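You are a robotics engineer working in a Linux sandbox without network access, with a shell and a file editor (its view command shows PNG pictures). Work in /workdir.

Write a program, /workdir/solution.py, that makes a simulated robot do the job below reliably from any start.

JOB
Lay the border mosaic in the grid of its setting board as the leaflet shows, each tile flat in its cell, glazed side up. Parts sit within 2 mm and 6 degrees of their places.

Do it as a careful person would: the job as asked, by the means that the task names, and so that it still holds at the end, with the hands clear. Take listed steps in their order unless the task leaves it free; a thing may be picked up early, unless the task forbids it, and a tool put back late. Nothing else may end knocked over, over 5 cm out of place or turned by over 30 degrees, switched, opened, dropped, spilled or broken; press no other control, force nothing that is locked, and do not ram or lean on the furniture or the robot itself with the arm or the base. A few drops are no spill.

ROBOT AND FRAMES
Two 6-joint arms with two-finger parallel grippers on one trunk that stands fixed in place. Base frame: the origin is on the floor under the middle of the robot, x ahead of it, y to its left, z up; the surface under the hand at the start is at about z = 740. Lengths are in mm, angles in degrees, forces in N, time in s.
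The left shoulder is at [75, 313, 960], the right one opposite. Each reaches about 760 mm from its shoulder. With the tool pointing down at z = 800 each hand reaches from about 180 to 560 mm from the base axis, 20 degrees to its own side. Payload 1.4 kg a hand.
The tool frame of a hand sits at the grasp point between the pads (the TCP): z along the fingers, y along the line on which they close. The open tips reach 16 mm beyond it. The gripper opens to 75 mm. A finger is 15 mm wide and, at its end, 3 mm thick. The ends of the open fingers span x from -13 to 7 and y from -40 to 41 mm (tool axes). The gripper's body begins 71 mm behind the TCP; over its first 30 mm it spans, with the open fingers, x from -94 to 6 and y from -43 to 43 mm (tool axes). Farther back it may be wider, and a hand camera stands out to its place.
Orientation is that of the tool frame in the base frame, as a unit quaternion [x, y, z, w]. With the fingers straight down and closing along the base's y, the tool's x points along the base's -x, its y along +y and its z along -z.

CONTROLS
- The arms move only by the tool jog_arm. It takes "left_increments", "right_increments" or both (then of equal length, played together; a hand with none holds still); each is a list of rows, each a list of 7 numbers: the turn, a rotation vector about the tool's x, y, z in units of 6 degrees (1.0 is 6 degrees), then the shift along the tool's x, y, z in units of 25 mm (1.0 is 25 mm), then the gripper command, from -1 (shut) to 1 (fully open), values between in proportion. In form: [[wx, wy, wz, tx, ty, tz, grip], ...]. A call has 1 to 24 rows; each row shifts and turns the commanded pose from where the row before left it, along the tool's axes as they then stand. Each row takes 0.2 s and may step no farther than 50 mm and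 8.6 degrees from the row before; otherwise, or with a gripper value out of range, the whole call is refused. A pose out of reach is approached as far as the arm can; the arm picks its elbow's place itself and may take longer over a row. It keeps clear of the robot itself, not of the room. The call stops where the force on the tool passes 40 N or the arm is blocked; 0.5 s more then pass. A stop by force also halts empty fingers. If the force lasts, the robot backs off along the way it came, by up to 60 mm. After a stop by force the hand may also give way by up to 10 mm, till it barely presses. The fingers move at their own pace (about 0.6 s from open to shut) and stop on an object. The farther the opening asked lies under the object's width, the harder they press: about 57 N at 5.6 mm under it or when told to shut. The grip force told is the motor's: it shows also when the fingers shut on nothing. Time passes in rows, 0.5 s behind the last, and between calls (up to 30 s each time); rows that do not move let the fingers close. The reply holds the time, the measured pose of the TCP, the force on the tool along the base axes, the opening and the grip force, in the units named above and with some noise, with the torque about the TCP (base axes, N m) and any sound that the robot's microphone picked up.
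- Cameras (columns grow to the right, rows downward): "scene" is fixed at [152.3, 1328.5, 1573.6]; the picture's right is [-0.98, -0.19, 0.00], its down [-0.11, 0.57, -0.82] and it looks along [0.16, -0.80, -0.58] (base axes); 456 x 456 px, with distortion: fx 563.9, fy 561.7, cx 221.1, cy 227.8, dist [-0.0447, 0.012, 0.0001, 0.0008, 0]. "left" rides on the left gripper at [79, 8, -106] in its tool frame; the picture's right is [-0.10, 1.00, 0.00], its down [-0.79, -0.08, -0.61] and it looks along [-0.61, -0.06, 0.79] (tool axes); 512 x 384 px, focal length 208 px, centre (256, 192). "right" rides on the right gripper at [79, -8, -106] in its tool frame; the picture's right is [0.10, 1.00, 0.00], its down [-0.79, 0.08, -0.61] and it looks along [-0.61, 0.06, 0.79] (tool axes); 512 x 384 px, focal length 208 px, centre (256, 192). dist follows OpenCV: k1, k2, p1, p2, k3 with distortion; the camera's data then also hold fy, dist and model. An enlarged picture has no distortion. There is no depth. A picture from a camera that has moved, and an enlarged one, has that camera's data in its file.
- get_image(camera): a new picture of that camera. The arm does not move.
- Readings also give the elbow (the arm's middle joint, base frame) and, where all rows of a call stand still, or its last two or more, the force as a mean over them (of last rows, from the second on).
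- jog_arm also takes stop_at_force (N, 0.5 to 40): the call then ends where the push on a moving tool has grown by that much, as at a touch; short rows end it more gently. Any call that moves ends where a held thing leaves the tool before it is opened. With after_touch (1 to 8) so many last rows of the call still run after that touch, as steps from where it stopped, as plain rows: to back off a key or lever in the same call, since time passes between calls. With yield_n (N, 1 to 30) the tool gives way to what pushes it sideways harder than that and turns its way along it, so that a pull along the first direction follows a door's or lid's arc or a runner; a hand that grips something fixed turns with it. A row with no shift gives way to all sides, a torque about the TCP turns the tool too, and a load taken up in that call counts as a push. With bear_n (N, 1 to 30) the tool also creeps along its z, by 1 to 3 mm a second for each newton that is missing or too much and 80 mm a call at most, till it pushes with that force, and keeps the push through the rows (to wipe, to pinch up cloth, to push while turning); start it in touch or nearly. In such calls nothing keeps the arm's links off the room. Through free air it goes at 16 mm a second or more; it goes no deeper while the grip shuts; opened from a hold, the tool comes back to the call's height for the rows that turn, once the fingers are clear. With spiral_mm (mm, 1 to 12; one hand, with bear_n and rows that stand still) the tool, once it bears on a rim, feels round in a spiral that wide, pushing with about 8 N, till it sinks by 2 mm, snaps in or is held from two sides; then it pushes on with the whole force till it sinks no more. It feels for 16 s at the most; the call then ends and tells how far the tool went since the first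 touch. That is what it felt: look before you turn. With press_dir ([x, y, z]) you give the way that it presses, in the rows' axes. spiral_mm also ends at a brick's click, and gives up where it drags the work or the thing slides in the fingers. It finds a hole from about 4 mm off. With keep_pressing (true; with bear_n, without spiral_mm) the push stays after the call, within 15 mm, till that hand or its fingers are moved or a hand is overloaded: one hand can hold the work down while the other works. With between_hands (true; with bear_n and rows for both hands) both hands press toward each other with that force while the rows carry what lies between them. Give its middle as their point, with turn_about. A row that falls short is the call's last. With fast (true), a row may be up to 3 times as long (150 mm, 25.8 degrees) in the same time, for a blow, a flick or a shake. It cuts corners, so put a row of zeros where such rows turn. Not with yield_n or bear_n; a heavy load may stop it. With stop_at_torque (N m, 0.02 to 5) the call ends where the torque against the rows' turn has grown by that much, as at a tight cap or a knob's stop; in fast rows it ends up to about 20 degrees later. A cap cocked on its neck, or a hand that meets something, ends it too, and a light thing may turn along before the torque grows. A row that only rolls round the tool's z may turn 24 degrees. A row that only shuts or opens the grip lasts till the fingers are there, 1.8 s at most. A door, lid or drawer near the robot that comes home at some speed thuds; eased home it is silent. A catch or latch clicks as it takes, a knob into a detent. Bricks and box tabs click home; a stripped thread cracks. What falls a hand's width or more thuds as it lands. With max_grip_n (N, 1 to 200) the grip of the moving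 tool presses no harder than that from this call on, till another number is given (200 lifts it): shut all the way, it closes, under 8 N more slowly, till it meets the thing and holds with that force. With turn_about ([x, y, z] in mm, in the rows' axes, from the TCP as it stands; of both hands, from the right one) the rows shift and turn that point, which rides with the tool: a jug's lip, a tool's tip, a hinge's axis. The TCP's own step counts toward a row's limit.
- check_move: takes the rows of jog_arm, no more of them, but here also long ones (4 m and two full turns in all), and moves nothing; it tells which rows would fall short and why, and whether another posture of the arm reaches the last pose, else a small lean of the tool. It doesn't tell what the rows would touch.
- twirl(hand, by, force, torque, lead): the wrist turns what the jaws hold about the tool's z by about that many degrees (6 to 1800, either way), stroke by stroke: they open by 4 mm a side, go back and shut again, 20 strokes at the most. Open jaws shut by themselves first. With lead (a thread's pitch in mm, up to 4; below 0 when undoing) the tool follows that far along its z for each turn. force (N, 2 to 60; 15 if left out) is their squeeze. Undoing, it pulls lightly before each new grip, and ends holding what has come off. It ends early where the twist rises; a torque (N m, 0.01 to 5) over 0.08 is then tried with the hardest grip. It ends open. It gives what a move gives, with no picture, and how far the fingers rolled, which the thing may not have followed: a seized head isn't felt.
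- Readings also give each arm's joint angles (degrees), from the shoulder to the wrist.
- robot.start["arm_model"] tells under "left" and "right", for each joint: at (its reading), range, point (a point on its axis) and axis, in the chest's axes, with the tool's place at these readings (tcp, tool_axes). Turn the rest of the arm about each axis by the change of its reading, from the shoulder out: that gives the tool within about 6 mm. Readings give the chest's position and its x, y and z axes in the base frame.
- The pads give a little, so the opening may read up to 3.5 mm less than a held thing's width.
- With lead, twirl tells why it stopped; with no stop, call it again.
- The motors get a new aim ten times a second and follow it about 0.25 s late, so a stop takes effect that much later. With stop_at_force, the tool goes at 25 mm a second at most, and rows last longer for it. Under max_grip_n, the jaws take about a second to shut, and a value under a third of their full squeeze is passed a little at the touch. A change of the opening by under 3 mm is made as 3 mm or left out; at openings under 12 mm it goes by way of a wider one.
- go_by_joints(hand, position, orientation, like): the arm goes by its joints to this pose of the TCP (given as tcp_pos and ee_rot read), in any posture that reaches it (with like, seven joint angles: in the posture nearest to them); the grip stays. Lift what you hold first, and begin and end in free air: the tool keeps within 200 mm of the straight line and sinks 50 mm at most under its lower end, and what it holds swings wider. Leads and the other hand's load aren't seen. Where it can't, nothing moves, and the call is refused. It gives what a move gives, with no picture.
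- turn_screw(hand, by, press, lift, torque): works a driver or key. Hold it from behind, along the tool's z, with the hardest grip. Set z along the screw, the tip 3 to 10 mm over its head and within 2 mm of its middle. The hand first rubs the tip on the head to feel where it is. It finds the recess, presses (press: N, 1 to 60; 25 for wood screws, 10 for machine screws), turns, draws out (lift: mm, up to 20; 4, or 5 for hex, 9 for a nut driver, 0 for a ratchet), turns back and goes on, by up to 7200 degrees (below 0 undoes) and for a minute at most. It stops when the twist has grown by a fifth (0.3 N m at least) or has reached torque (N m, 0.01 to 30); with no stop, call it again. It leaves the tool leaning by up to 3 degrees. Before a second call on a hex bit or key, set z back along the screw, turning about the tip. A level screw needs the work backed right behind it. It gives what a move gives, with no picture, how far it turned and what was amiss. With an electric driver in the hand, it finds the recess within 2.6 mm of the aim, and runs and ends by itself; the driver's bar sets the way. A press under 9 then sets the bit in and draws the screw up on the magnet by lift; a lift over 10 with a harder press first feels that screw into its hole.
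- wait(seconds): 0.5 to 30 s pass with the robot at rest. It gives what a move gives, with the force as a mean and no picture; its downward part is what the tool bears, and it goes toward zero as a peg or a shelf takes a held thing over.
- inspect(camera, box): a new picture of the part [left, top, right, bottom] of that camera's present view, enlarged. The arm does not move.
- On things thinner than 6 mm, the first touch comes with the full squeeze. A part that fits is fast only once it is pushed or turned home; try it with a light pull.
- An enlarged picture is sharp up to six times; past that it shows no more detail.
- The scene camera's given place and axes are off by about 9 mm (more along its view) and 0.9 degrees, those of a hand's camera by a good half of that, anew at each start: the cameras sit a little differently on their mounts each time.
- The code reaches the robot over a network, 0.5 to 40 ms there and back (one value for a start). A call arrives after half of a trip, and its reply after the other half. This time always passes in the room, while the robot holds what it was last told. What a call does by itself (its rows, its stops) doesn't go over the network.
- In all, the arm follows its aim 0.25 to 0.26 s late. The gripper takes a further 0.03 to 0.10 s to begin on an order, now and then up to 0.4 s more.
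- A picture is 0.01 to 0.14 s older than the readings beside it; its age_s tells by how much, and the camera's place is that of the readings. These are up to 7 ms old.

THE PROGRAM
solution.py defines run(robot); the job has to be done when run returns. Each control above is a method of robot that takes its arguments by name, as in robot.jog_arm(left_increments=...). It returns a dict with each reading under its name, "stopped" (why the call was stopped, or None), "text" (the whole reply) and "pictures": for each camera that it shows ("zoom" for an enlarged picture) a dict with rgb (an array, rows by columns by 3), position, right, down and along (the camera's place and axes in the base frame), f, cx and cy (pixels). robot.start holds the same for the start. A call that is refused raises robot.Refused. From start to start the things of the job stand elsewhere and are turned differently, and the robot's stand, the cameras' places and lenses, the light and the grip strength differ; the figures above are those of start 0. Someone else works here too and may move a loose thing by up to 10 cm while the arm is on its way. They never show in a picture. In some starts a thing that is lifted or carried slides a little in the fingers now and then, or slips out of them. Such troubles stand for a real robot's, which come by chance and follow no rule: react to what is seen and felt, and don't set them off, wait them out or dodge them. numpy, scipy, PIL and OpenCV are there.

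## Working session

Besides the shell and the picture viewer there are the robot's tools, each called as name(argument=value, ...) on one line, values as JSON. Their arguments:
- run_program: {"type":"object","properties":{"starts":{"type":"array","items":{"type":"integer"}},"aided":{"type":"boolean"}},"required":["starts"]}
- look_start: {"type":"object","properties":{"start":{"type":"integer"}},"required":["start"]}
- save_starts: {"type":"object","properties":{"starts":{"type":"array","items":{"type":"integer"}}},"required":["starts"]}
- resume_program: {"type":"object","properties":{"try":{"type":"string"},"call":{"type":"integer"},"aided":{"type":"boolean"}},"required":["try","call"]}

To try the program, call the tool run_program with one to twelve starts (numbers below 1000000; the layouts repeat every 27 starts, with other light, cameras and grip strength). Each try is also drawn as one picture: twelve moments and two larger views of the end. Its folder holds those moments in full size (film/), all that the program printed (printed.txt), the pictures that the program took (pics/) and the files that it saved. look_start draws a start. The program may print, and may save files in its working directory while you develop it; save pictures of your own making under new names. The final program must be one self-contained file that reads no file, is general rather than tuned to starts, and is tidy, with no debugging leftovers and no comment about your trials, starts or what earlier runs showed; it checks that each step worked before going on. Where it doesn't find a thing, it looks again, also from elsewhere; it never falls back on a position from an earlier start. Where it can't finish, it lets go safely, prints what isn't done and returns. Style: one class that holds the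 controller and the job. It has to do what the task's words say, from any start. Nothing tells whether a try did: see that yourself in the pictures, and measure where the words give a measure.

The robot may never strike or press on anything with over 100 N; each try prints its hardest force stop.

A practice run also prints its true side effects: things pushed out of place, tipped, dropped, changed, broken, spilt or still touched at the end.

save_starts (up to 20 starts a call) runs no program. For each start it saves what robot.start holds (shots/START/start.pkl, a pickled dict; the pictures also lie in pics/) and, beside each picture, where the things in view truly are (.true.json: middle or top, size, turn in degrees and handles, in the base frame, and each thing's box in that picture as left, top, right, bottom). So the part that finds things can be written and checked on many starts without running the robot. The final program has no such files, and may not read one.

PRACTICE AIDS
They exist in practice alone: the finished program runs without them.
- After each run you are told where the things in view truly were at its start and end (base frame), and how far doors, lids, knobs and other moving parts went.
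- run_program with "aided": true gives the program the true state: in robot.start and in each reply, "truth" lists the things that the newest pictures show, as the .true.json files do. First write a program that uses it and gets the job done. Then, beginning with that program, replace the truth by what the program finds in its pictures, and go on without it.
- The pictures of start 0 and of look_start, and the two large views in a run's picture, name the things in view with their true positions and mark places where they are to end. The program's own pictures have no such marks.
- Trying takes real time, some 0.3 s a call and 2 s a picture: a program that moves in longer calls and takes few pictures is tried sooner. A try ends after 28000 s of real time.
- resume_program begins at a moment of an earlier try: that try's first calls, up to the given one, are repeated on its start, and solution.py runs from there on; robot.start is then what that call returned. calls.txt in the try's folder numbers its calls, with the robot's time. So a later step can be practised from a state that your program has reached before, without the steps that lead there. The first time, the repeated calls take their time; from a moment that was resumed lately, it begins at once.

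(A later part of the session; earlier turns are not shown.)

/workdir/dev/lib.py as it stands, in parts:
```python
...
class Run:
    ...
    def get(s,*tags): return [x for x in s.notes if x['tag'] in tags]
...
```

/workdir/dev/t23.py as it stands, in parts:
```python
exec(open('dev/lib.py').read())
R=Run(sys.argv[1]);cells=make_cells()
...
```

run_program(starts=[0,10], aided=true)

```text
start 0: the program ran to its end; ended at 92 s after 79 calls; force stops 0; side effects: mosaic liner4 is still touched; picture: runs/021_start0/film.png
truly, at the start (base frame, mm): wide bar tile middle [304.0, -132.0, 745.0], turned 87.0 degrees; lozenge tile middle [479.0, -101.0, 745.0], turned -88.0 degrees; narrow bar tile middle [426.0, 580.0, 745.0], turned -11.0 degrees; narrow bar tile middle [502.0, 66.0, 745.0], turned -178.0 degrees; corner tile middle [402.0, -4.0, 745.0], turned 153.0 degrees; corner tile middle [542.0, -12.0, 745.0], turned 125.0 degrees; corner tile middle [308.0, 497.0, 745.0], turned -77.0 degrees; corner tile middle [427.0, 662.0, 745.0], turned -29.0 degrees; pencil tile middle [235.0, 115.0, 747.0], turned 118.0 degrees; pencil tile middle [467.0, 144.0, 747.0], turned -88.0 degrees; wide bar tile middle [335.0, 662.0, 745.0], turned -96.0 degrees; lozenge tile middle [657.0, 494.0, 745.0], turned -165.0 degrees; narrow bar tile middle [233.0, -39.0, 745.0], turned -52.0 degrees; narrow bar tile middle [390.0, -138.0, 745.0], turned 100.0 degrees; corner tile middle [507.0, 548.0, 745.0], turned 48.0 degrees; corner tile middle [559.0, 473.0, 745.0], turned 52.0 degrees
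truly, at the end (base frame, mm): wide bar tile middle [304.0, -132.0, 745.0], turned 87.0 degrees; lozenge tile middle [479.0, -101.0, 745.0], turned -88.0 degrees; narrow bar tile middle [426.0, 580.0, 745.0], turned -11.0 degrees; narrow bar tile middle [502.0, 66.0, 745.0], turned -178.0 degrees; corner tile middle [402.0, -4.0, 745.0], turned 153.0 degrees; corner tile middle [542.0, -12.0, 745.0], turned 125.0 degrees; corner tile middle [308.0, 497.0, 745.0], turned -77.0 degrees; corner tile middle [427.0, 662.0, 745.0], turned -29.0 degrees; pencil tile middle [235.0, 115.0, 747.0], turned 118.0 degrees; pencil tile middle [467.0, 144.0, 747.0], turned -88.0 degrees; wide bar tile middle [335.0, 662.0, 745.0], turned -96.0 degrees; lozenge tile middle [657.0, 494.0, 745.0], turned -165.0 degrees; narrow bar tile middle [233.0, -39.0, 745.0], turned -52.0 degrees; corner tile middle [507.0, 548.0, 745.0], turned 48.0 degrees; corner tile middle [559.0, 473.0, 745.0], turned 52.0 degrees; corner tile middle [571.0, 172.0, 745.0], turned -50.0 degrees
    m.pick(a,tile,g);m.put_down(a,place);n=len(m.tiles);m.search(*m.lost.pop());return m.tiles[-1]
                     ~~~~~~~~~~^^^^^^^^^
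  File "solution.py", line 1442, in put_down
    self.let_go(arm, min(load.grasp.width + (6 if tilted else 10), FULL_OPENING), 30 * tilted)
    ~~~~~~~~~~~^^^^^^^^^^^^^^^^^^^^^^^^^^^^^^^^^^^^^^^^^^^^^^^^^^^^^^^^^^^^^^^^^^^^^^^^^^^^^^^
  File "solution.py", line 1417, in let_go
    self.move(arm, *[drawn] * (back > 0), shift(z=20) @ drawn, stride=10)
                    ~~~~~~~~^~~~~~~~~~~~
TypeError: can't multiply sequence by non-int of type 'numpy.bool'

calls 79 sim 92.2 real 119 cpu 8

start 10: the program ran to its end; ended at 1406 s after 1287 calls; force stops 0; side effects: none; picture: runs/021_start10/film.png
truly, at the start (base frame, mm): wide bar tile middle [339.0, 313.0, 745.0], turned 27.0 degrees; lozenge tile middle [424.0, 166.0, 745.0], turned -37.0 degrees; narrow bar tile middle [479.0, 315.0, 745.0], turned 113.0 degrees; corner tile middle [548.0, 529.0, 745.0], turned 70.0 degrees; corner tile middle [624.0, 357.0, 745.0], turned -21.0 degrees; corner tile middle [32.0, 727.0, 745.0], turned -24.0 degrees; corner tile middle [125.0, 742.0, 745.0], turned -135.0 degrees; pencil tile middle [410.0, 382.0, 747.0], turned 176.0 degrees; pencil tile middle [376.0, 533.0, 747.0], turned 130.0 degrees; lozenge tile middle [-66.0, 887.0, 745.0], turned 168.0 degrees; narrow bar tile middle [303.0, 154.0, 745.0], turned -167.0 degrees; narrow bar tile middle [241.0, 246.0, 745.0], turned -63.0 degrees; corner tile middle [229.0, 740.0, 745.0], turned -159.0 degrees; corner tile middle [491.0, 122.0, 745.0], turned -72.0 degrees; corner tile middle [167.0, 780.0, 745.0], turned 21.0 degrees; pencil tile middle [246.0, 592.0, 747.0], turned -56.0 degrees
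truly, at the end (base frame, mm): wide bar tile middle [339.0, 313.0, 745.0], turned 27.0 degrees; lozenge tile middle [94.0, 555.0, 767.0], turned -45.0 degrees; narrow bar tile middle [-128.0, 801.0, 745.0], turned 79.0 degrees; narrow bar tile middle [479.0, 315.0, 745.0], turned 113.0 degrees; corner tile middle [96.0, 529.0, 767.0], turned 134.0 degrees; corner tile middle [191.0, 481.0, 767.0], turned -46.0 degrees; corner tile middle [32.0, 727.0, 745.0], turned -24.0 degrees; corner tile middle [125.0, 742.0, 745.0], turned -135.0 degrees; pencil tile middle [399.0, 381.0, 747.0], turned 176.0 degrees; pencil tile middle [376.0, 533.0, 747.0], turned 130.0 degrees; wide bar tile middle [-165.0, 699.0, 745.0], turned -153.0 degrees; lozenge tile middle [193.0, 455.0, 767.0], turned 135.0 degrees; narrow bar tile middle [303.0, 154.0, 745.0], turned -167.0 degrees; narrow bar tile middle [241.0, 246.0, 745.0], turned -63.0 degrees; corner tile middle [200.0, 432.0, 772.0], turned 135.0 degrees; corner tile middle [91.0, 580.0, 767.0], turned -45.0 degrees
Not done, as not every white corner could be laid. Still to be laid: white corner, yellow corner, yellow corner, yellow corner, yellow corner, wide bar, wide bar, narrow bar, narrow bar, narrow bar, narrow bar, pencil, pencil, pencil, pencil.
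{'TILE': 25, 'FERRY': 9, 'DRAG': 8, 'RELEASE': 6, 'SEAT': 3, 'TROUBLE': 22, 'slipped': 0, 'SEARCH': 51, 'DOUBT': 0}
calls 1287 sim 1405.8 real 1710 cpu 135
```

```bash
cd /workdir; cat runs/021_start0/log.txt | cut -c1-200 | head -20; grep -v "line up\|ribs \|match\|rub to\|load\|check_move\|locate\|gripped\|touch\|lifted\|hypo" runs/021_start10/log.txt | cut -c1-210
```

```text
  64   66.3 SPOIL pencil 0 6.50 12.00 [443.11 490.72 745.46  49.68 -24.52 -48.55] tool 53.60
  68   73.7    match [4.5 3. ] 0.71 0.63
  69   73.7    locate [-1.06  0.49  0.63  0.04  0.1   0.  ] 0.66
  72   76.9    gripped 11.00 of 12.00 [-0.78  0.22  0.38 -0.32  0.06  0.3 ]
  76   87.0    touch [447.88 489.68 746.95] [-0.2, -0.8, 4.6]
  77   89.1    touch [449.88 490.71 746.32] [-1.0, -0.6, 3.9]
  78   91.2    touch [451.18 491.02 746.17] [-2.7, -1.0, 6.2]
  79   92.2 Traceback (most recent call last):
  File "solution.py", line 1790, in run
    try: main(SPY)
         ~~~~^^^^^
  File "solution.py", line 1853, in main
    (rolls if is_start(robot,233.1,497.1) else full)(robot)
    ~~~~~~~~~~~~~~~~~~~~~~~~~~~~~~~~~~~~~~~~~~~~~~~~^^^^^^^
  File "solution.py", line 1841, in rolls
    t=roll(t,shift(z=-apply(R,kind.rings)[...,2].min())@R)
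  File "solution.py", line 1833, in roll
    m.pick(a,tile,g);m.put_down(a,place);n=len(m.tiles);m.search(*m.lost.pop());return m.tiles[-1]
                     ~~~~~~~~~~^^^^^^^^^
  File "solution.py", line 1442, in put_down
  78   78.2 calibrated [-0.    0.32  1.12 -0.84 -3.58 -2.79 -1.87  0.06 -4.18  0.1   0.07 -0.66] [0. 0. 0. 0. 0. 0. 0. 0. 0. 0. 0. 0.] [149.18 498.99 760.87   0.     0.   -46.21]
 110  117.0 survey [2, 4, 4, 2, 3, 4]
 113  123.9 TILE lozenge [415.8  151.78 738.87 140.67] (3.5, 0, 36)
 142  150.2    RELEASE 1 [ 0.13 -0.36  6.02 -0.32 -0.05 -0.11]
 153  159.9 LAID lozenge [ 0.01 -0.12 -0.74  0.38  0.21  0.3 ] [-0.82 -0.54 -0.66 -0.95] 0.47
 156  165.0 TILE lozenge [-65.86 910.97 738.87 164.92] None
 157  165.0 FERRY left 40 6.50 36.02 [-58.93 693.69 740.02   0.     0.   164.92]
 161  170.7 TROUBLE Trouble the lozenge isn't where it was
 164  174.8 SEARCH lozenge [-65.86 910.97 738.87] lozenge [-65.86 910.97 738.87 164.92] 0.88
 168  179.7 FOUND lozenge upside down [-66.8  924.13 741.02] 40.48 3.09 0.57
 171  184.5 SEARCH lozenge [  9.14 985.97 738.87] lozenge [-71.86 909.47 738.87 164.92] 0.89
 174  189.2 FOUND lozenge upside down [-81.21 908.58 743.44] 38.49 4.03 0.70
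 174  189.2    truth ('lozenge tile', [-66.0, 887.0, 745.0], 168.0, 0, [740.0, 751.0])
 174  189.2 TILE lozenge upside down [-81.21 908.58 743.44  38.51] None
 174  189.2 DRAG left 35.00 [  28.47 -106.25    0.  ]
 192  222.2 SEARCH lozenge [-31.74 794.83 738.87] lozenge [-31.45 775.98 744.37 164.92] 0.84
 195  224.7 FOUND lozenge [-31.45 775.83 746.21] 163.35 2.67 0.98
 195  224.7    truth ('lozenge tile', [-34.0, 767.0, 745.0], 165.0, 0, [740.0, 751.0])
 196  224.7 TILE lozenge [-31.45 775.83 746.21 163.35] (3.5, 0, 36)
 220  248.5    RELEASE 1 [ 0.04 -0.8   5.61 -0.24  0.26 -0.08]
 232  258.7 LAID lozenge [ 0.46  0.15 -0.38  0.4  -0.13  0.2 ] [-0.33 -0.17 -0.44 -0.6 ] 0.50
 237  264.1 TILE white corner [241.71 739.45 738.87  18.06] (3.5, 0, 30)
 278  298.3    RELEASE 1 [-0.12 -0.37  5.08 -0.25 -0.17  0.14]
 288  306.9 LAID white corner [-0.46  0.24 -0.57 -0.25  0.09  0.02] [-0.64 -0.47 -0.53 -0.66] 0.62
 301  312.3 TILE white corner [ 544.41  512.1   738.87 -113.14] (3.5, 10, 30)
 336  341.9    RELEASE 1 [ 0.14 -0.43  5.6  -0.11  0.05  0.01]
 348  351.7 LAID white corner [-0.01  0.17 -1.04 -0.2   1.11 -0.5 ] [-1.11 -0.58 -1.23 -1.34] 0.51
 363  358.2 TILE white corner [615.73 348.43 738.87 156.54] None
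 366  358.2 FERRY left 20 3.50 30.50 [480.6  414.92 740.02   0.     0.    96.54]
 385  377.5 SEARCH white corner [612.54 353.73 738.87] white corner [617.04 346.23 738.87 156.54] 0.99
 388  381.0 FOUND white corner [620.68 349.37 731.7 ] 157.32 1.45 1.12
 388  381.0    truth ('corner tile', [624.0, 357.0, 745.0], -21.0, 0, [740.0, 751.0])
 396  381.0 TILE white corner [620.68 349.37 731.7  157.32] None
 396  381.0 DRAG left 20.00 [-106.25   28.47    0.  ]
 409  407.9 SEARCH white corner [512.93 379.34 738.87] white corner [502.43 374.84 738.87 150.52] 0.98
 412  410.8 FOUND white corner [503.85 376.24 730.17] 152.26 2.39 1.15
 412  410.8    truth ('corner tile', [507.0, 382.0, 745.0], -27.0, 0, [740.0, 751.0])
 420  410.8 TILE white corner [503.85 376.24 730.17 152.26] None
 420  410.8 DRAG left 0.00 [ 0. 40.  0.]
 432  432.6 SEARCH white corner [500.85 416.24 738.87] white corner [503.85 410.24 738.87 150.52] 0.98
 435  435.5 FOUND white corner [506.46 410.91 730.29] 151.48 1.92 1.17
 435  435.5    truth ('corner tile', [509.0, 417.0, 745.0], -27.0, 0, [740.0, 751.0])
 443  435.5 TILE white corner [506.46 410.91 730.29 151.48] None
 443  435.5 DRAG left 0.00 [-38.64  10.35   0.  ]
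 456  458.8 SEARCH white corner [464.83 422.76 738.87] white corner [461.83 422.76 738.87 150.52] 0.98
 459  461.9 FOUND white corner [462.5  423.99 730.97] 148.19 1.40 1.16
 459  461.9    truth ('corner tile', [465.0, 429.0, 745.0], -31.0, 0, [740.0, 751.0])
 467  461.9 TILE white corner [462.5  423.99 730.97 148.19] None
 467  461.9 DRAG left 0.00 [-38.64  10.35   0.  ]
 481  485.8 SEARCH white corner [420.86 432.84 738.87] white corner [417.52 433.29 738.87 144.5 ] 0.99
 484  488.4 FOUND white corner [417.25 436.48 731.95] 144.79 1.06 1.17
 484  488.4    truth ('corner tile', [421.0, 440.0, 745.0], -34.0, 0, [740.0, 751.0])
 492  488.4 TILE white corner [417.25 436.48 731.95 144.79] None
 492  488.4 DRAG left 0.00 [-38.64  10.35   0.  ]
 505  511.3 SEARCH white corner [377.11 445.33 738.87] white corner [375.61 445.33 738.87 144.5 ] 0.98
 508  514.0 FOUND white corner [376.2  446.86 732.64] 141.80 1.36 1.06
 508  514.0    truth ('corner tile', [379.0, 450.0, 745.0], -37.0, 0, [740.0, 751.0])
 518  514.0 TILE white corner [376.2  446.86 732.64 141.8 ] (6.5, 0, 30)
 547  540.0    RELEASE 1 [ 0.2   0.56  5.27 -0.1  -0.    0.11]
 559  552.5 LAID white corner [ 0.07 -0.24 -0.8  -0.18 -0.02 -0.66] [-0.86 -0.77 -0.75 -0.85] 0.60
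 563  560.2 TILE white corner [-198.36  798.79  738.87   66.23] None
 566  560.2 FERRY left 30 3.50 30.50 [-101.46  707.51  740.02    0.      0.     66.23]
 570  569.1   ! jog_arm None  angles: [-40.3, 13.9, 0.0, 97.3, 69.2, 89.6, -0.3] | right_elbow: [123.0, -354.1, 1216.1] | left joints allow a turn about the tool's z of: [0.0, -240.0] | chest position: [-0.0, -
 571  570.0   ! jog_arm None  angles: [-40.3, 13.9, 0.0, 97.3, 69.2, 89.6, -0.3] | right_elbow: [123.0, -354.1, 1216.1] | left joints allow a turn about the tool's z of: [0.0, -240.0] | chest position: [-0.0, -
 571  570.0 TROUBLE Trouble the left arm fell short of its goal
 574  575.7 TILE white corner [-199.37  797.51  738.87   66.23] None
 576  575.7 FERRY left 30 3.50 30.50 [-101.46  707.51  740.02    0.      0.     66.23]
 580  584.2   ! jog_arm None  angles: [-40.3, 13.9, 0.0, 97.3, 69.2, 89.6, -0.3] | right_elbow: [123.0, -354.1, 1216.1] | left joints allow a turn about the tool's z of: [0.0, -240.0] | chest position: [-0.0, -
 581  585.1   ! jog_arm None  angles: [-40.3, 13.9, 0.0, 97.3, 69.2, 89.6, -0.3] | right_elbow: [123.0, -354.1, 1216.1] | left joints allow a turn about the tool's z of: [0.0, -240.0] | chest position: [-0.0, -
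 581  585.1 TROUBLE Trouble the left arm fell short of its goal
 584  591.0 DRAG left 20.00 [ 106.07 -106.07    0.  ]
 602  618.2 TILE white corner [-79.73 671.49 738.87  54.19] (3.5, -10, 30)
 695  688.3    RELEASE 10 [ 0.95 -0.44  5.46 -0.32 -0.65 -0.05]
 707  701.7 LAID white corner [ 1.19 -4.97  1.86  9.34  4.21  0.99] [ 4.71  1.31 -1.1   3.86] 0.53
 709  709.2    SEAT [-1.11  1.57  0.  ] [-1.17  5.04  0.  ]
 725  729.2 LAID white corner [ 1.17 -3.34  3.23  2.58  1.3   0.41] [4.02 3.13 2.38 3.76] 0.37
 727  735.7    SEAT [-0.5   0.85  0.  ] [-1.17  3.34  0.  ]
 743  758.2 LAID white corner [ 1.45 -4.29  3.49  0.98  1.54 -1.4 ] [3.77 3.85 2.94 3.46] 0.40
 745  764.8    SEAT [2.79 3.27 0.  ] [-1.58  4.41  0.  ]
 762  789.5 LAID white corner [ 0.69 -4.09  3.23  6.04  4.    0.23] [5.06 3.37 1.03 4.24] 0.42
 764  789.5 TILE white corner [196.88 420.91 761.14 -45.92] (6.5, -20, 30)
 773  802.7 TROUBLE Trouble the white corner isn't where it was
 777  808.3 SEARCH white corner [201.38 422.41 738.87] white corner [202.14 419.9  764.87 -46.92] 0.71
 781  811.2 FOUND white corner [214.39 412.06 766.23] 43.05 2.29 0.51
 784  815.2 SEARCH white corner [276.38 497.41 738.87] white corner on its side [247.15 475.6  760.87 -45.41] 0.72
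 788  818.9 FOUND white corner [217.4  507.05 764.14] 80.35 3.47 0.69
 788  818.9    truth ('corner tile', [191.0, 481.0, 767.0], -46.0, 0, [762.0, 773.0])
 792  818.9 TILE white corner [217.4  507.05 764.14  80.35] (3.5, -20, 30)
 797  828.7   ! jog_arm None  angles: [-40.3, 13.9, 0.0, 97.3, 69.2, 89.6, -0.3] | right_elbow: [123.1, -353.9, 1216.0] | left joints allow a turn about the tool's z of: [0.0, -250.0] | chest position: [-0.0, -
 798  829.6   ! jog_arm None  angles: [-40.3, 13.9, 0.0, 97.3, 69.2, 89.6, -0.3] | right_elbow: [123.1, -353.9, 1216.0] | left joints allow a turn about the tool's z of: [0.0, -250.0] | chest position: [-0.0, -
 798  829.6 TROUBLE Trouble the left arm fell short of its goal
 798  829.6 TILE white corner [ 220.4   498.05  764.14 -101.1 ] None
 800  829.6 FERRY left -10 6.50 30.50 [324.29 512.74 740.02   0.     0.   -71.1 ]
 804  838.1 TROUBLE Trouble the white corner isn't where it was
 808  842.0 SEARCH white corner [220.4  498.05 738.87] white corner on its side [ 201.54  428.42  764.87 -174.95] 0.62
 812  845.9 FOUND white corner on its side [193.9  421.96 766.24] 0.91 0.76 0.44
 815  849.8 SEARCH white corner [295.4  573.05 738.87] white corner on its side [271.78 539.35 748.05 -45.41] 0.64
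 818  853.0 FOUND white corner on its side [275.2  533.05 740.65] 135.59 1.07 0.21
 819  855.5   ! jog_arm None ngles: [-40.3, 13.9, 0.0, 97.3, 69.2, 89.6, -0.3] | right_elbow: [123.0, -353.9, 1216.1] | left joints allow a turn about the tool's z of: [130.0, -110.0] | chest position: [-0.0, -
 820  856.4   ! jog_arm None ngles: [-40.3, 13.9, 0.0, 97.3, 69.2, 89.6, -0.3] | right_elbow: [123.0, -353.9, 1216.1] | left joints allow a turn about the tool's z of: [130.0, -110.0] | chest position: [-0.0, -
 820  856.4 TROUBLE Trouble the left arm fell short of its goal
 853  894.1 TROUBLE Trouble no white corner was found
 857  899.0 SEARCH white corner [204.54 441.24 738.87] white corner on its side [ 90.82 466.72 760.87 -45.41] 0.68
 861  903.7 FOUND white corner upside down [ 75.45 488.58 759.25] 98.09 0.52 0.28
 864  908.1 SEARCH white corner [279.54 516.24 738.87] white corner on its side [251.77 474.3  760.87 -45.41] 0.73
 868  911.6 FOUND white corner [220.93 503.96 761.34] 79.04 3.54 0.55
 871  916.1 SEARCH white corner [279.54 366.24 738.87] white corner on its side [ 209.05  415.11  764.87 -174.95] 0.64
 875  920.8 FOUND white corner [213.92 422.61 760.9 ] 89.31 1.38 0.34
 879  925.3 SEARCH white corner [129.54 516.24 738.87] white corner on its side [ 93.26 471.92 760.87 -45.41] 0.77
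 883  928.3 FOUND white corner [ 95.94 471.01 765.16] -46.07 12.25 0.48
 883  928.3 TROUBLE Trouble a white corner has gone missing
 886  932.4 SEARCH white corner [ 93.82 556.74 738.87] white corner on its side [ 79.92 483.65 760.87 157.3 ] 0.65
 890  935.9 FOUND white corner [ 94.24 475.12 763.94] -46.44 11.29 0.47
 893  939.5 SEARCH white corner [168.82 631.74 738.87] white corner on its side [121.55 612.97 760.87 -45.41] 0.75
 896  943.0 FOUND white corner on its side [116.05 613.33 759.98] -46.24 7.54 0.71
 896  943.0    truth ('corner tile', [91.0, 580.0, 767.0], -45.0, 0, [762.0, 773.0])
 896  943.0 TILE white corner on its side [116.05 613.33 759.98 -46.12] None
 896  943.0 FERRY left 0 28.08 11.00 [ 153.52  652.87  742.7    13.84  -34.47 -132.62]
 908  954.8 TROUBLE Trouble the white corner on its side isn't where it was
 912  959.1 SEARCH white corner [120.55 610.33 738.87] white corner on its side [193.18 528.96 763.04 -45.41] 0.80
 916  962.4 FOUND white corner upside down [184.45 521.27 763.33] 99.28 4.84 0.46
 919  966.1 SEARCH white corner [195.55 685.33 738.87] white corner on its side [109.68 637.87 760.87 -45.41] 0.77
 922  969.5 FOUND white corner on its side [116.59 613.57 762.19] -46.11 4.32 0.61
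 925  972.7 SEARCH white corner [ 45.55 535.33 738.87] white corner on its side [ 88.75 471.5  760.87 129.54] 0.74
 929  977.2 FOUND white corner [ 89.88 472.51 761.16] -135.33 3.93 0.41
 932  981.0 SEARCH white corner [195.55 535.33 738.87] white corner on its side [207.39 428.97 768.48 -17.65] 0.54
 936  984.7 FOUND white corner [204.2  422.49 764.83] -46.08 3.59 0.64
 939  989.6 SEARCH white corner [ 45.55 685.33 738.87] white corner on its side [121.73 606.94 760.87 -45.41] 0.78
 942  993.4 FOUND white corner [ 90.2  582.76 775.94] 133.84 3.44 0.94
 942  993.4    truth ('corner tile', [91.0, 580.0, 767.0], -45.0, 0, [762.0, 773.0])
 945  993.4 TILE white corner [ 90.2  582.76 775.94 133.84] (3.5, -10, 30)
 958 1009.4 SEARCH white corner [ 90.75 582.99 738.87] white corner on its side [  89.04  549.39  771.07 -156.44] 0.50
 961 1012.3 FOUND white corner upside down [ 97.55 556.03 772.63] 39.10 1.20 0.34
 964 1015.7 SEARCH white corner [165.75 657.99 738.87] white corner on its side [112.37 624.66 760.87 -45.41] 0.78
 967 1019.1 FOUND white corner on its side [114.23 614.87 761.59] -46.57 5.88 0.67
 967 1019.1    truth ('corner tile', [91.0, 580.0, 767.0], -45.0, 0, [762.0, 773.0])
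 967 1019.1 TILE white corner on its side [114.23 614.87 761.59 -46.44] None
 967 1019.1 FERRY left 0 28.08 11.00 [ 153.52  652.87  742.7    13.76  -34.55 -132.93]
 988 1039.2 SEARCH white corner [111.18 617.97 738.87] white corner on its side [194.17 527.71 763.14 -45.41] 0.77
 992 1042.7 FOUND white corner upside down [176.66 530.25 766.56] -40.73 3.30 0.21
 995 1046.9 SEARCH white corner [186.18 692.97 738.87] white corner on its side [107.28 640.76 760.87 -45.41] 0.76
 998 1050.4 FOUND white corner on its side [115.82 613.13 763.74] -46.43 4.82 0.72
 998 1050.4    truth ('corner tile', [91.0, 580.0, 767.0], -45.0, 0, [762.0, 773.0])
 998 1050.4 DRAG left 0.00 [106.07 106.07   0.  ]
1020 1086.7 SEARCH white corner [232.39 696.7  738.87] white corner on its side [319.39 750.7  738.87 -45.41] 0.61
1023 1090.1 FOUND white corner [321.93 769.2  744.67] 72.86 3.95 0.49
1027 1094.1 SEARCH white corner [307.39 771.7  738.87] white corner [227.9  885.46 745.41  78.27] 0.53
1030 1098.1 FOUND white corner [222.63 891.98 744.85] 68.46 2.52 0.39
1033 1102.3 SEARCH white corner [157.39 621.7  738.87] white corner on its side [131.89 599.04 760.87 -45.41] 0.73
1036 1105.6 FOUND white corner upside down [142.68 584.58 759.63] -64.35 9.48 0.21
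1039 1109.2 SEARCH white corner [307.39 621.7  738.87] white corner on its side [403.39 651.7  738.87 -45.41] 0.58
1042 1112.2 FOUND white corner [403.64 682.34 738.63] 77.22 1.47 0.53
1045 1116.7 SEARCH white corner [157.39 771.7  738.87] white corner [245.34 868.74 742.9   78.27] 0.56
1048 1121.1 FOUND white corner upside down [240.28 865.11 743.54] 89.27 3.37 0.42
1048 1121.1 TROUBLE Trouble a white corner has gone missing
1079 1157.7 TROUBLE Trouble no white corner was found
1083 1163.5 SEARCH white corner [204.54 441.24 738.87] white corner on its side [ 90.5  468.38 760.87 -26.9 ] 0.75
1087 1168.2 FOUND white corner upside down [ 83.96 483.74 762.38] 99.62 14.65 0.44
1090 1172.6 SEARCH white corner [279.54 516.24 738.87] white corner on its side [250.39 475.77 760.87 -45.41] 0.70
1095 1176.9 FOUND white corner [219.69 503.51 765.86] 79.44 2.98 0.58
1098 1181.3 SEARCH white corner [279.54 366.24 738.87] white corner on its side [205.6  413.73 764.87   9.25] 0.73
1102 1186.0 FOUND white corner [206.71 425.26 754.94] -45.63 0.98 0.62
1106 1190.5 SEARCH white corner [129.54 516.24 738.87] white corner on its side [ 94.31 470.57 760.87 -45.41] 0.79
1110 1193.7 FOUND white corner on its side [ 87.93 462.73 755.87] 133.28 74.37 0.42
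1110 1193.7 TROUBLE Trouble a white corner has gone missing
1113 1198.2 SEARCH white corner [ 93.82 556.74 738.87] white corner on its side [ 81.86 483.09 760.87 -45.41] 0.79
1117 1201.7 FOUND white corner [ 95.97 476.23 762.25] -45.91 14.64 0.56
1120 1205.3 SEARCH white corner [168.82 631.74 738.87] white corner on its side [121.65 612.28 760.87 -45.41] 0.76
1124 1210.0 FOUND white corner on its side [116.58 612.83 759.81] -46.54 8.13 0.68
1124 1210.0    truth ('corner tile', [91.0, 580.0, 767.0], -45.0, 0, [762.0, 773.0])
1124 1210.0 TILE white corner on its side [116.58 612.83 759.81 -46.29] None
1124 1210.0 FERRY left 0 28.08 11.00 [ 153.52  652.87  742.7    13.77  -34.54 -132.9 ]
1137 1223.5 TROUBLE Trouble the white corner on its side isn't where it was
1140 1228.4 SEARCH white corner [143.58 602.33 738.87] white corner on its side [152.35 572.84 760.87 -45.41] 0.77
1143 1231.3 FOUND white corner on its side [119.13 598.83 762.03] -45.50 3.95 0.38
1146 1234.4 SEARCH white corner [218.58 677.33 738.87] white corner on its side [221.26 620.23 751.52 -45.41] 0.60
1149 1237.7 FOUND white corner [231.21 596.06 751.37] -102.91 39.27 0.38
1152 1241.5 SEARCH white corner [ 68.58 527.33 738.87] white corner on its side [ 90.47 469.51 760.87 -54.66] 0.75
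1156 1245.8 FOUND white corner [ 97.28 470.25 764.26] -45.77 13.09 0.51
1160 1250.5 SEARCH white corner [218.58 527.33 738.87] white corner on its side [216.47 502.48 763.54 -45.41] 0.80
1164 1253.9 FOUND white corner [192.2  480.23 768.34] 132.97 4.49 0.82
1164 1253.9    truth ('corner tile', [191.0, 481.0, 767.0], -46.0, 0, [762.0, 773.0])
1166 1253.9 TILE white corner [192.2  480.23 768.34 132.97] (6.5, -10, 30)
1177 1277.3   ! jog_arm None  angles: [-40.3, 13.9, 0.0, 97.3, 69.2, 89.6, -0.3] | right_elbow: [123.0, -354.0, 1215.9] | left joints allow a turn about the tool's z of: [0.0, -250.0] | chest position: [-0.0, -
1178 1278.0   ! jog_arm None  angles: [-40.3, 13.9, 0.0, 97.3, 69.2, 89.6, -0.3] | right_elbow: [123.0, -354.0, 1215.9] | left joints allow a turn about the tool's z of: [0.0, -250.0] | chest position: [-0.0, -
1178 1278.0 TROUBLE Trouble the left arm fell short of its goal
1178 1278.0 TILE white corner [193.7  483.23 768.34 -88.93] None
1184 1278.0 FERRY left 0 6.50 30.50 [324.5  484.45 740.02   0.     0.   -59.06]
1192 1294.2 TROUBLE Trouble the white corner isn't where it was
1196 1300.0 SEARCH white corner [190.7  475.73 738.87] white corner on its side [ 94.62 468.32 760.87 -45.41] 0.87
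1200 1304.7 FOUND white corner on its side [ 78.53 471.62 755.76] 144.73 72.26 0.45
1204 1309.8 SEARCH white corner [265.7  550.73 738.87] white corner on its side [251.92 476.39 760.87 -45.41] 0.74
1208 1313.1 FOUND white corner [220.54 501.65 765.83] 78.56 4.22 0.63
1211 1317.3 SEARCH white corner [265.7  400.73 738.87] white corner on its side [ 204.27  416.36  764.87 -174.95] 0.74
1215 1321.8 FOUND white corner [206.6  418.38 767.45] 98.13 2.19 0.48
1218 1326.2 SEARCH white corner [115.7  550.73 738.87] white corner on its side [ 82.45 483.29 760.87 -26.9 ] 0.62
1222 1329.9 FOUND white corner [ 89.48 467.83 763.74] -100.37 2.13 0.40
1222 1329.9 TROUBLE Trouble a white corner has gone missing
1253 1365.6 TROUBLE Trouble no white corner was found
1257 1370.6 SEARCH white corner [204.54 441.24 738.87] white corner on its side [ 90.67 467.06 760.87 -45.41] 0.80
1261 1375.2 FOUND white corner [ 82.55 487.08 763.42] -46.83 11.16 0.26
1264 1379.4 SEARCH white corner [279.54 516.24 738.87] white corner on its side [252.7  472.82 760.87 -45.41] 0.75
1268 1382.7 FOUND white corner on its side [226.24 478.7  760.89] -62.75 5.60 0.23
1271 1387.1 SEARCH white corner [279.54 366.24 738.87] white corner [201.4  416.56 764.87 -46.92] 0.77
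1275 1391.9 FOUND white corner upside down [211.47 419.45 765.35] 98.30 2.12 0.38
1279 1396.3 SEARCH white corner [129.54 516.24 738.87] white corner on its side [ 93.35 471.86 760.87 -45.41] 0.75
1283 1399.5 FOUND white corner [ 89.96 468.47 763.57] 79.86 3.02 0.39
1283 1399.5 TROUBLE Trouble a white corner has gone missing
```

View /workdir/runs/021_start10/film.png

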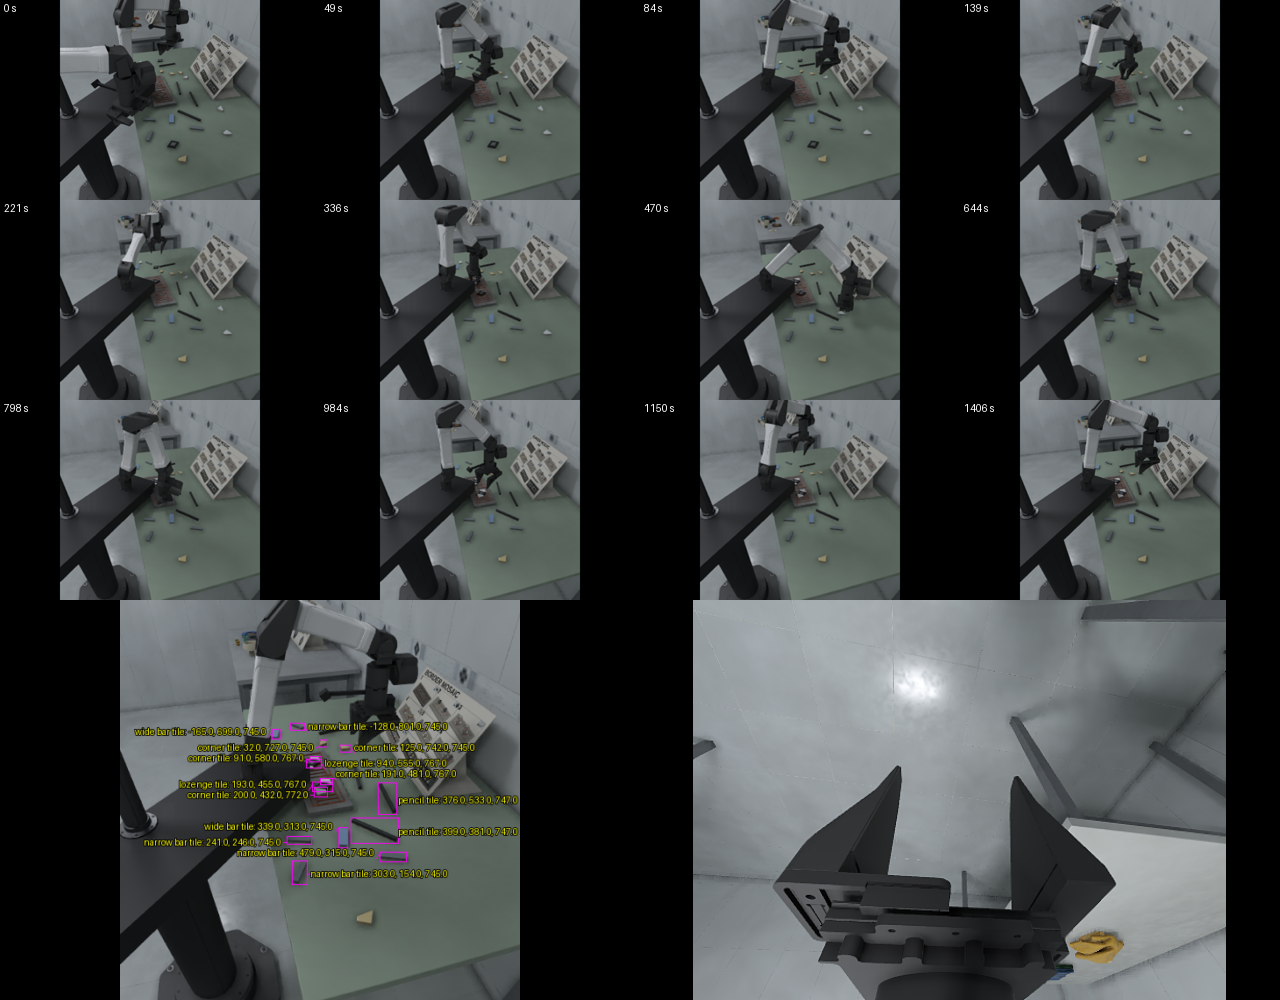

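```bash
cd /workdir && awk '$1>=156 && $1<=175 || $1>=363 && $1<=385 || $1>=600 && $1<=775' runs/021_start10/log.txt | grep -v hypo | cut -c1-170; python3 - <<'EOF'
exec(open('dev/lib.py').read())
R=Run('021_start10')
for x in R.get('call'):
    if x['n'] in(570,571,797,819): print(x['n'],x['reply']['text'][:700].replace('\n',' | '));print()
EOF
```

```text
 156  165.0 TILE lozenge [-65.86 910.97 738.87 164.92] None
 157  165.0 FERRY left 40 6.50 36.02 [-58.93 693.69 740.02   0.     0.   164.92]
 161  170.7    match [-7.5  7.5] 0.47 0.15
 161  170.7 TROUBLE Trouble the lozenge isn't where it was
 164  174.8 SEARCH lozenge [-65.86 910.97 738.87] lozenge [-65.86 910.97 738.87 164.92] 0.88
 168  179.7 FOUND lozenge upside down [-66.8  924.13 741.02] 40.48 3.09 0.57
 171  184.5 SEARCH lozenge [  9.14 985.97 738.87] lozenge [-71.86 909.47 738.87 164.92] 0.89
 174  189.2 FOUND lozenge upside down [-81.21 908.58 743.44] 38.49 4.03 0.70
 174  189.2    truth ('lozenge tile', [-66.0, 887.0, 745.0], 168.0, 0, [740.0, 751.0])
 174  189.2 TILE lozenge upside down [-81.21 908.58 743.44  38.51] None
 174  189.2 DRAG left 35.00 [  28.47 -106.25    0.  ]
 363  358.2 TILE white corner [615.73 348.43 738.87 156.54] None
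 364  358.2   ! check_move None left hand would fall short: row 6 (row 6: the arm would meet the robot's body; short by 22.0 mm and 0.0 degrees; no clear posture reaches 
 365  358.2   ! check_move None left hand would fall short: row 6 (row 6: the arm would meet the robot's body; short by 23.0 mm and 0.0 degrees; no clear posture reaches 
 366  358.2 FERRY left 20 3.50 30.50 [480.6  414.92 740.02   0.     0.    96.54]
 370  362.6    match [-4.5  6. ] 0.96 0.98
 373  364.8    match [1.5 0. ] 0.98 0.98
 374  364.8    locate [-0.11  0.71 -0.73  0.34 -0.42  1.1 ] 0.49
 380  371.6    gripped 0.00 of 30.50 [ 0.07 -0.05 -1.19 -0.16 -0.03  0.25]
 382  373.7 TROUBLE Trouble the white corner wasn't gripped by its sides
 385  377.5 SEARCH white corner [612.54 353.73 738.87] white corner [617.04 346.23 738.87 156.54] 0.99
 602  618.2 TILE white corner [-79.73 671.49 738.87  54.19] (3.5, -10, 30)
 606  622.0    match [ 1.5 -3. ] 0.99 1.00
 607  622.0    locate [-3.38  1.13  7.13  0.02 -0.05 -5.19] 0.64
 611  626.0    gripped 29.70 of 30.50 [-0.82  0.81  0.51 -0.32 -0.27  0.  ]
 615  633.1    load [ 0.32 -0.18 -1.19] [ 0.15 -1.65  0.22] 0.53 False
 616  633.1    ribs 219 0.86 [-0.49 -6.63 -3.47 -0.72 -0.52  0.08]
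 617  634.5       line up 1 [ 0.59 -0.45 17.33 -0.25  0.2   0.21] 0.63 -1.21
 618  635.6       line up 1 [-0.09  0.29  5.93  0.17 -0.12  0.25] 0.34 -0.54
 620  636.6    ribs 37 0.15 [-1.42 -0.02 -2.89 -0.23 -0.03  0.5 ]
 623  639.0       line up 3 [-0.24  0.06  4.86  0.09 -0.09  0.03] 0.24 0.49
 625  640.1    ribs 194 0.85 [-2.35 -6.6  -3.31 -0.72 -0.47  0.37]
 629  643.2       line up 4 [ 0.02  0.12  5.26  0.08 -0.25 -0.15] 0.12 0.15
 631  644.2    ribs 36 0.15 [-2.03  1.31 -3.06 -0.12  0.01  0.52]
 632  644.2    load [-0.04 -0.07  0.22] [-0.2   0.43  0.07] 0.49 False
 638  649.1       line up 5 [ 1.3  -1.3   4.7  -0.24 -0.42  0.1 ] 1.33 0.70
 640  650.2    ribs 198 0.85 [-1.4  -5.88 -3.22 -0.61 -0.51  0.17]
 646  654.8       line up 5 [0.17 0.57 5.62 0.2  0.12 0.09] 0.59 -0.25
 648  655.8    ribs 37 0.15 [-1.3  -0.02 -2.8  -0.1  -0.01  0.43]
 654  660.5       line up 5 [ 1.03 -0.16  5.64 -0.17 -0.07  0.13] 1.05 -0.29
 656  661.5    ribs 195 0.85 [-2.48 -6.77 -3.03 -0.72 -0.48  0.41]
 657  661.5    load [ 0.16  0.14 -0.1 ] [-0.29  0.53 -0.14] 0.44 False
 663  666.6       line up 5 [-0.46  1.05  5.65  0.21  0.13 -0.4 ] 1.14 -0.28
 666  668.7    ribs 40 0.17 [-1.5   3.98 -3.35 -0.11  0.01  0.49]
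 672  673.6       line up 5 [ 1.08 -1.44  5.07 -0.28 -0.47  0.13] 1.49 0.34
 674  674.6    ribs 209 0.86 [-2.07 -5.74 -2.97 -0.45 -0.56  0.32]
 680  679.5       line up 5 [-1.85  0.7   6.45  0.17  0.31 -0.23] 2.01 -1.05
 682  680.5    ribs 44 0.18 [-0.56 -0.01 -3.1  -0.14 -0.16  0.28]
 683  680.5    load [-0.05 -0.04  0.01] [ 0.01 -0.27 -0.1 ] 0.53 False
 689  685.4       line up 5 [0.36 0.83 5.81 0.06 0.01 0.  ] 0.83 -0.50
 691  686.4    ribs 39 0.17 [-1.18 -0.02 -2.69 -0.24 -0.03  0.4 ]
 692  687.3       line up 1 [-0.01 -0.28  5.81  0.08 -0.18  0.05] 0.30 -0.42
 694  688.3    ribs 37 0.16 [-1.97 -0.03 -2.69 -0.21 -0.04  0.54]
 695  688.3    load [-0.3  -0.09  0.29] [ 0.37 -0.48  0.03] 0.52 False
 695  688.3    RELEASE 10 [ 0.95 -0.44  5.46 -0.32 -0.65 -0.05]
 701  696.5    ribs 30 0.97 [ 0.54  0.   -0.94 -0.05  0.05  0.16]
 706  701.7    ribs 65 0.27 [-0.74  3.72 -3.17 -0.38 -0.37  0.13]
 707  701.7 LAID white corner [ 1.19 -4.97  1.86  9.34  4.21  0.99] [ 4.71  1.31 -1.1   3.86] 0.53
 709  709.2    SEAT [-1.11  1.57  0.  ] [-1.17  5.04  0.  ]
 710  711.4    touch [196.15 421.   774.14] [0.3, -0.9, 5.3]
 711  713.5    touch [196.05 420.9  774.15] [-0.3, -0.2, 4.7]
 712  716.3    rub to [196.64 422.77 773.77] [-1.0, -1.6, 8.2]
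 713  718.7    rub to [198.89 425.56 773.96] [-2.1, -2.5, 4.9]
 714  720.2    rub to [199.24 425.62 774.01] [-2.7, -1.9, 4.6]
 719  723.6    ribs 83 0.92 [ 0.99 -2.67 -1.05 -0.01 -0.03  0.08]
 724  729.2    ribs 67 0.29 [-0.9   3.41 -3.15 -0.41 -0.34  0.11]
 725  729.2 LAID white corner [ 1.17 -3.34  3.23  2.58  1.3   0.41] [4.02 3.13 2.38 3.76] 0.37
 727  735.7    SEAT [-0.5   0.85  0.  ] [-1.17  3.34  0.  ]
 728  737.9    touch [197.17 422.71 772.15] [-0.6, -1.4, 9.5]
 729  740.0    touch [196.86 422.87 772.36] [1.2, 0.5, 4.9]
 730  742.4    rub to [196.87 424.52 772.49] [-0.2, -1.9, 6.1]
 731  744.5    rub to [198.22 426.29 772.5 ] [-1.9, -3.7, 6.3]
 732  746.1    rub to [201.81 429.45 772.36] [-1.3, -4.1, 6.6]
 737  752.7    ribs 74 0.95 [ 0.41 -2.64 -1.01 -0.02  0.01  0.3 ]
 742  758.2    ribs 65 0.28 [-0.65  3.68 -3.2  -0.38 -0.34  0.08]
 743  758.2 LAID white corner [ 1.45 -4.29  3.49  0.98  1.54 -1.4 ] [3.77 3.85 2.94 3.46] 0.40
 745  764.8    SEAT [2.79 3.27 0.  ] [-1.58  4.41  0.  ]
 746  767.0    touch [204.86 422.37 771.75] [2.7, 0.1, 11.0]
 747  769.1    touch [204.66 422.17 772.04] [2.1, 0.3, 6.3]
 748  771.7    rub to [205.   423.59 772.29] [-0.6, -2.6, 5.8]
 749  774.0    rub to [206.19 427.06 772.38] [-1.4, -3.7, 6.2]
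 750  775.8    rub to [206.83 426.35 772.47] [-0.5, -2.4, 5.4]
 751  777.3    rub to [206.32 427.27 772.68] [-1.8, -3.3, 5.8]
 756  783.9    ribs 89 0.99 [ 0.73 -2.52 -1.32 -0.13 -0.16  0.23]
 761  789.5    ribs 63 0.28 [-0.59  3.66 -2.99 -0.41 -0.33  0.  ]
 762  789.5 LAID white corner [ 0.69 -4.09  3.23  6.04  4.    0.23] [5.06 3.37 1.03 4.24] 0.42
 764  789.5 TILE white corner [196.88 420.91 761.14 -45.92] (6.5, -20, 30)
 767  798.1    match [18.   4.5] 0.39 0.24
 770  800.4    match [-13.5  -3. ] 0.53 0.67
 773  802.7    match [15. -9.] 0.30 0.02
 773  802.7 TROUBLE Trouble the white corner isn't where it was
570 time_s: 569.1 | left_tcp_pos: [-142.7, 680.9, 811.7] | left_ee_rot: [0.0, 0.993, -0.033, 0.114] | left_contact_force: [0.7, -2.1, 0.1] | left_moment: [-0.01, -0.03, 0.06] | left_width: 47.0 | left_grasp_force: 0.1 | left_joint angles: [-116.7, 47.1, 0.0, 76.0, 66.3, 80.1, -117.5] | left_elbow: [-35.9, 491.0, 1140.0] | left hand out of reach, approached as far as the arm can: row 14 (row 14: joint 6 at its end (1 is at the shoulder); short by 1.0 mm and 4.0 degrees) | right_tcp_pos: [280.0, -485.9, 943.7] | right_ee_rot: [0.342, 0.94, 0.004, -0.002] | right_contact_force: [0.4, -0.4, 0.7] | right_moment: [-0.02, -0.02, 0.03] | right_width: 75.1 | right_grasp_force: 0.1 | right_joint angles: [-40.3, 13.9, 0.0, 97.3, 69.2, 89

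571 time_s: 570.0 | left_tcp_pos: [-141.7, 681.5, 815.4] | left_ee_rot: [0.002, 0.993, -0.038, 0.112] | left_contact_force: [1.6, -2.8, 0.2] | left_moment: [0.0, 0.02, 0.0] | left_width: 47.0 | left_grasp_force: 0.0 | left_joint angles: [-116.4, 47.1, 0.0, 75.1, 67.6, 80.5, -117.5] | left_elbow: [-34.9, 490.9, 1140.2] | left hand out of reach, approached as far as the arm can: row 2 (row 2: joint 6 at its end (1 is at the shoulder); short by 0.0 mm and 7.0 degrees) | right_tcp_pos: [280.0, -485.9, 943.7] | right_ee_rot: [0.342, 0.94, 0.004, -0.002] | right_contact_force: [0.2, 0.6, 0.1] | right_moment: [-0.02, -0.01, 0.0] | right_width: 75.1 | right_grasp_force: 0.0 | right_joint angles: [-40.3, 13.9, 0.0, 97.3, 69.2, 89.6, -0

797 time_s: 828.7 | left_tcp_pos: [285.9, 525.4, 818.1] | left_ee_rot: [0.678, 0.713, 0.137, -0.117] | left_contact_force: [3.0, 1.4, -1.8] | left_moment: [0.08, -0.01, 0.01] | left_width: 47.0 | left_grasp_force: 0.1 | left_joint angles: [-29.1, 12.0, 0.0, 139.9, 16.8, 107.6, -117.9] | left_elbow: [124.8, 336.2, 1218.0] | left hand out of reach, approached as far as the arm can: row 1 (row 1: joint 6 at its end (1 is at the shoulder); short by 1.0 mm and 3.0 degrees) | right_tcp_pos: [280.1, -485.5, 943.9] | right_ee_rot: [0.342, 0.94, 0.004, -0.002] | right_contact_force: [-0.5, 0.7, -0.6] | right_moment: [0.03, -0.01, -0.02] | right_width: 75.1 | right_grasp_force: 0.1 | right_joint angles: [-40.3, 13.9, 0.0, 97.3, 69.2, 89

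819 time_s: 855.5 | left_tcp_pos: [285.2, 541.4, 869.1] | left_ee_rot: [-0.494, 0.843, -0.065, -0.204] | left_contact_force: [-2.6, -2.3, -0.2] | left_moment: [0.02, -0.01, 0.0] | left_width: 74.9 | left_grasp_force: 0.1 | left_joint angles: [-48.5, 50.7, 0.0, 66.3, 87.7, 90.2, 12.3] | left_elbow: [209.0, 468.0, 1126.9] | left hand out of reach, approached as far as the arm can: row 5 (row 5: joint 4 at its end (1 is at the shoulder); short by 7.0 mm and 5.0 degrees) | right_tcp_pos: [280.1, -485.5, 943.9] | right_ee_rot: [0.342, 0.94, 0.004, -0.002] | right_contact_force: [-0.4, 0.8, -0.3] | right_moment: [-0.01, 0.02, 0.04] | right_width: 75.1 | right_grasp_force: 0.1 | right_joint angles: [-40.3, 13.9, 0.0, 97.3, 69.2, 89.6
```

```bash
cd /workdir && cat dev/t16.py dev/t17.py
```

```text
exec(open('dev/lib.py').read())
R=Run(sys.argv[1]);ns=[int(a) for a in sys.argv[2:]]
ims=[]
for x in R.get('examine'):
    if x['n'] in ns:
        for d in x['views']:
            v=R.view(d);im=bright(v.rgb,1.25);draw_tile(im,v,K[x['kind']],inv(v.eye)@x['fit'],1.25);ims.append(label(im,x['n']))
grid(ims,2)
exec(open('dev/lib.py').read())
R=Run(sys.argv[1]);ns=[int(a) for a in sys.argv[2:]]
ims=[]
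for x in R.get('register','load','locate'):
    if x['n'] in ns:
        v=R.view(x);k=1.25;im=bright(v.rgb,k)
        if x['tag']=='register':
            for p in project(v,apply(x['ribs'],RIB_POINTS[x['visible']]))*k: cv2.circle(im,(int(p[0]),int(p[1])),1,(0,255,255),-1)
        elif x['tag']=='load': draw_tile(im,v,K[x['kind']],inv(true_mount(v.arm))@x['fit'],k)
        else: draw_tile(im,v,K[x['kind']],inv(v.eye)@x['fit'],k)
        ims.append(label(im,f"{x['tag']} {x['n']}"))
grid(ims,2)
```

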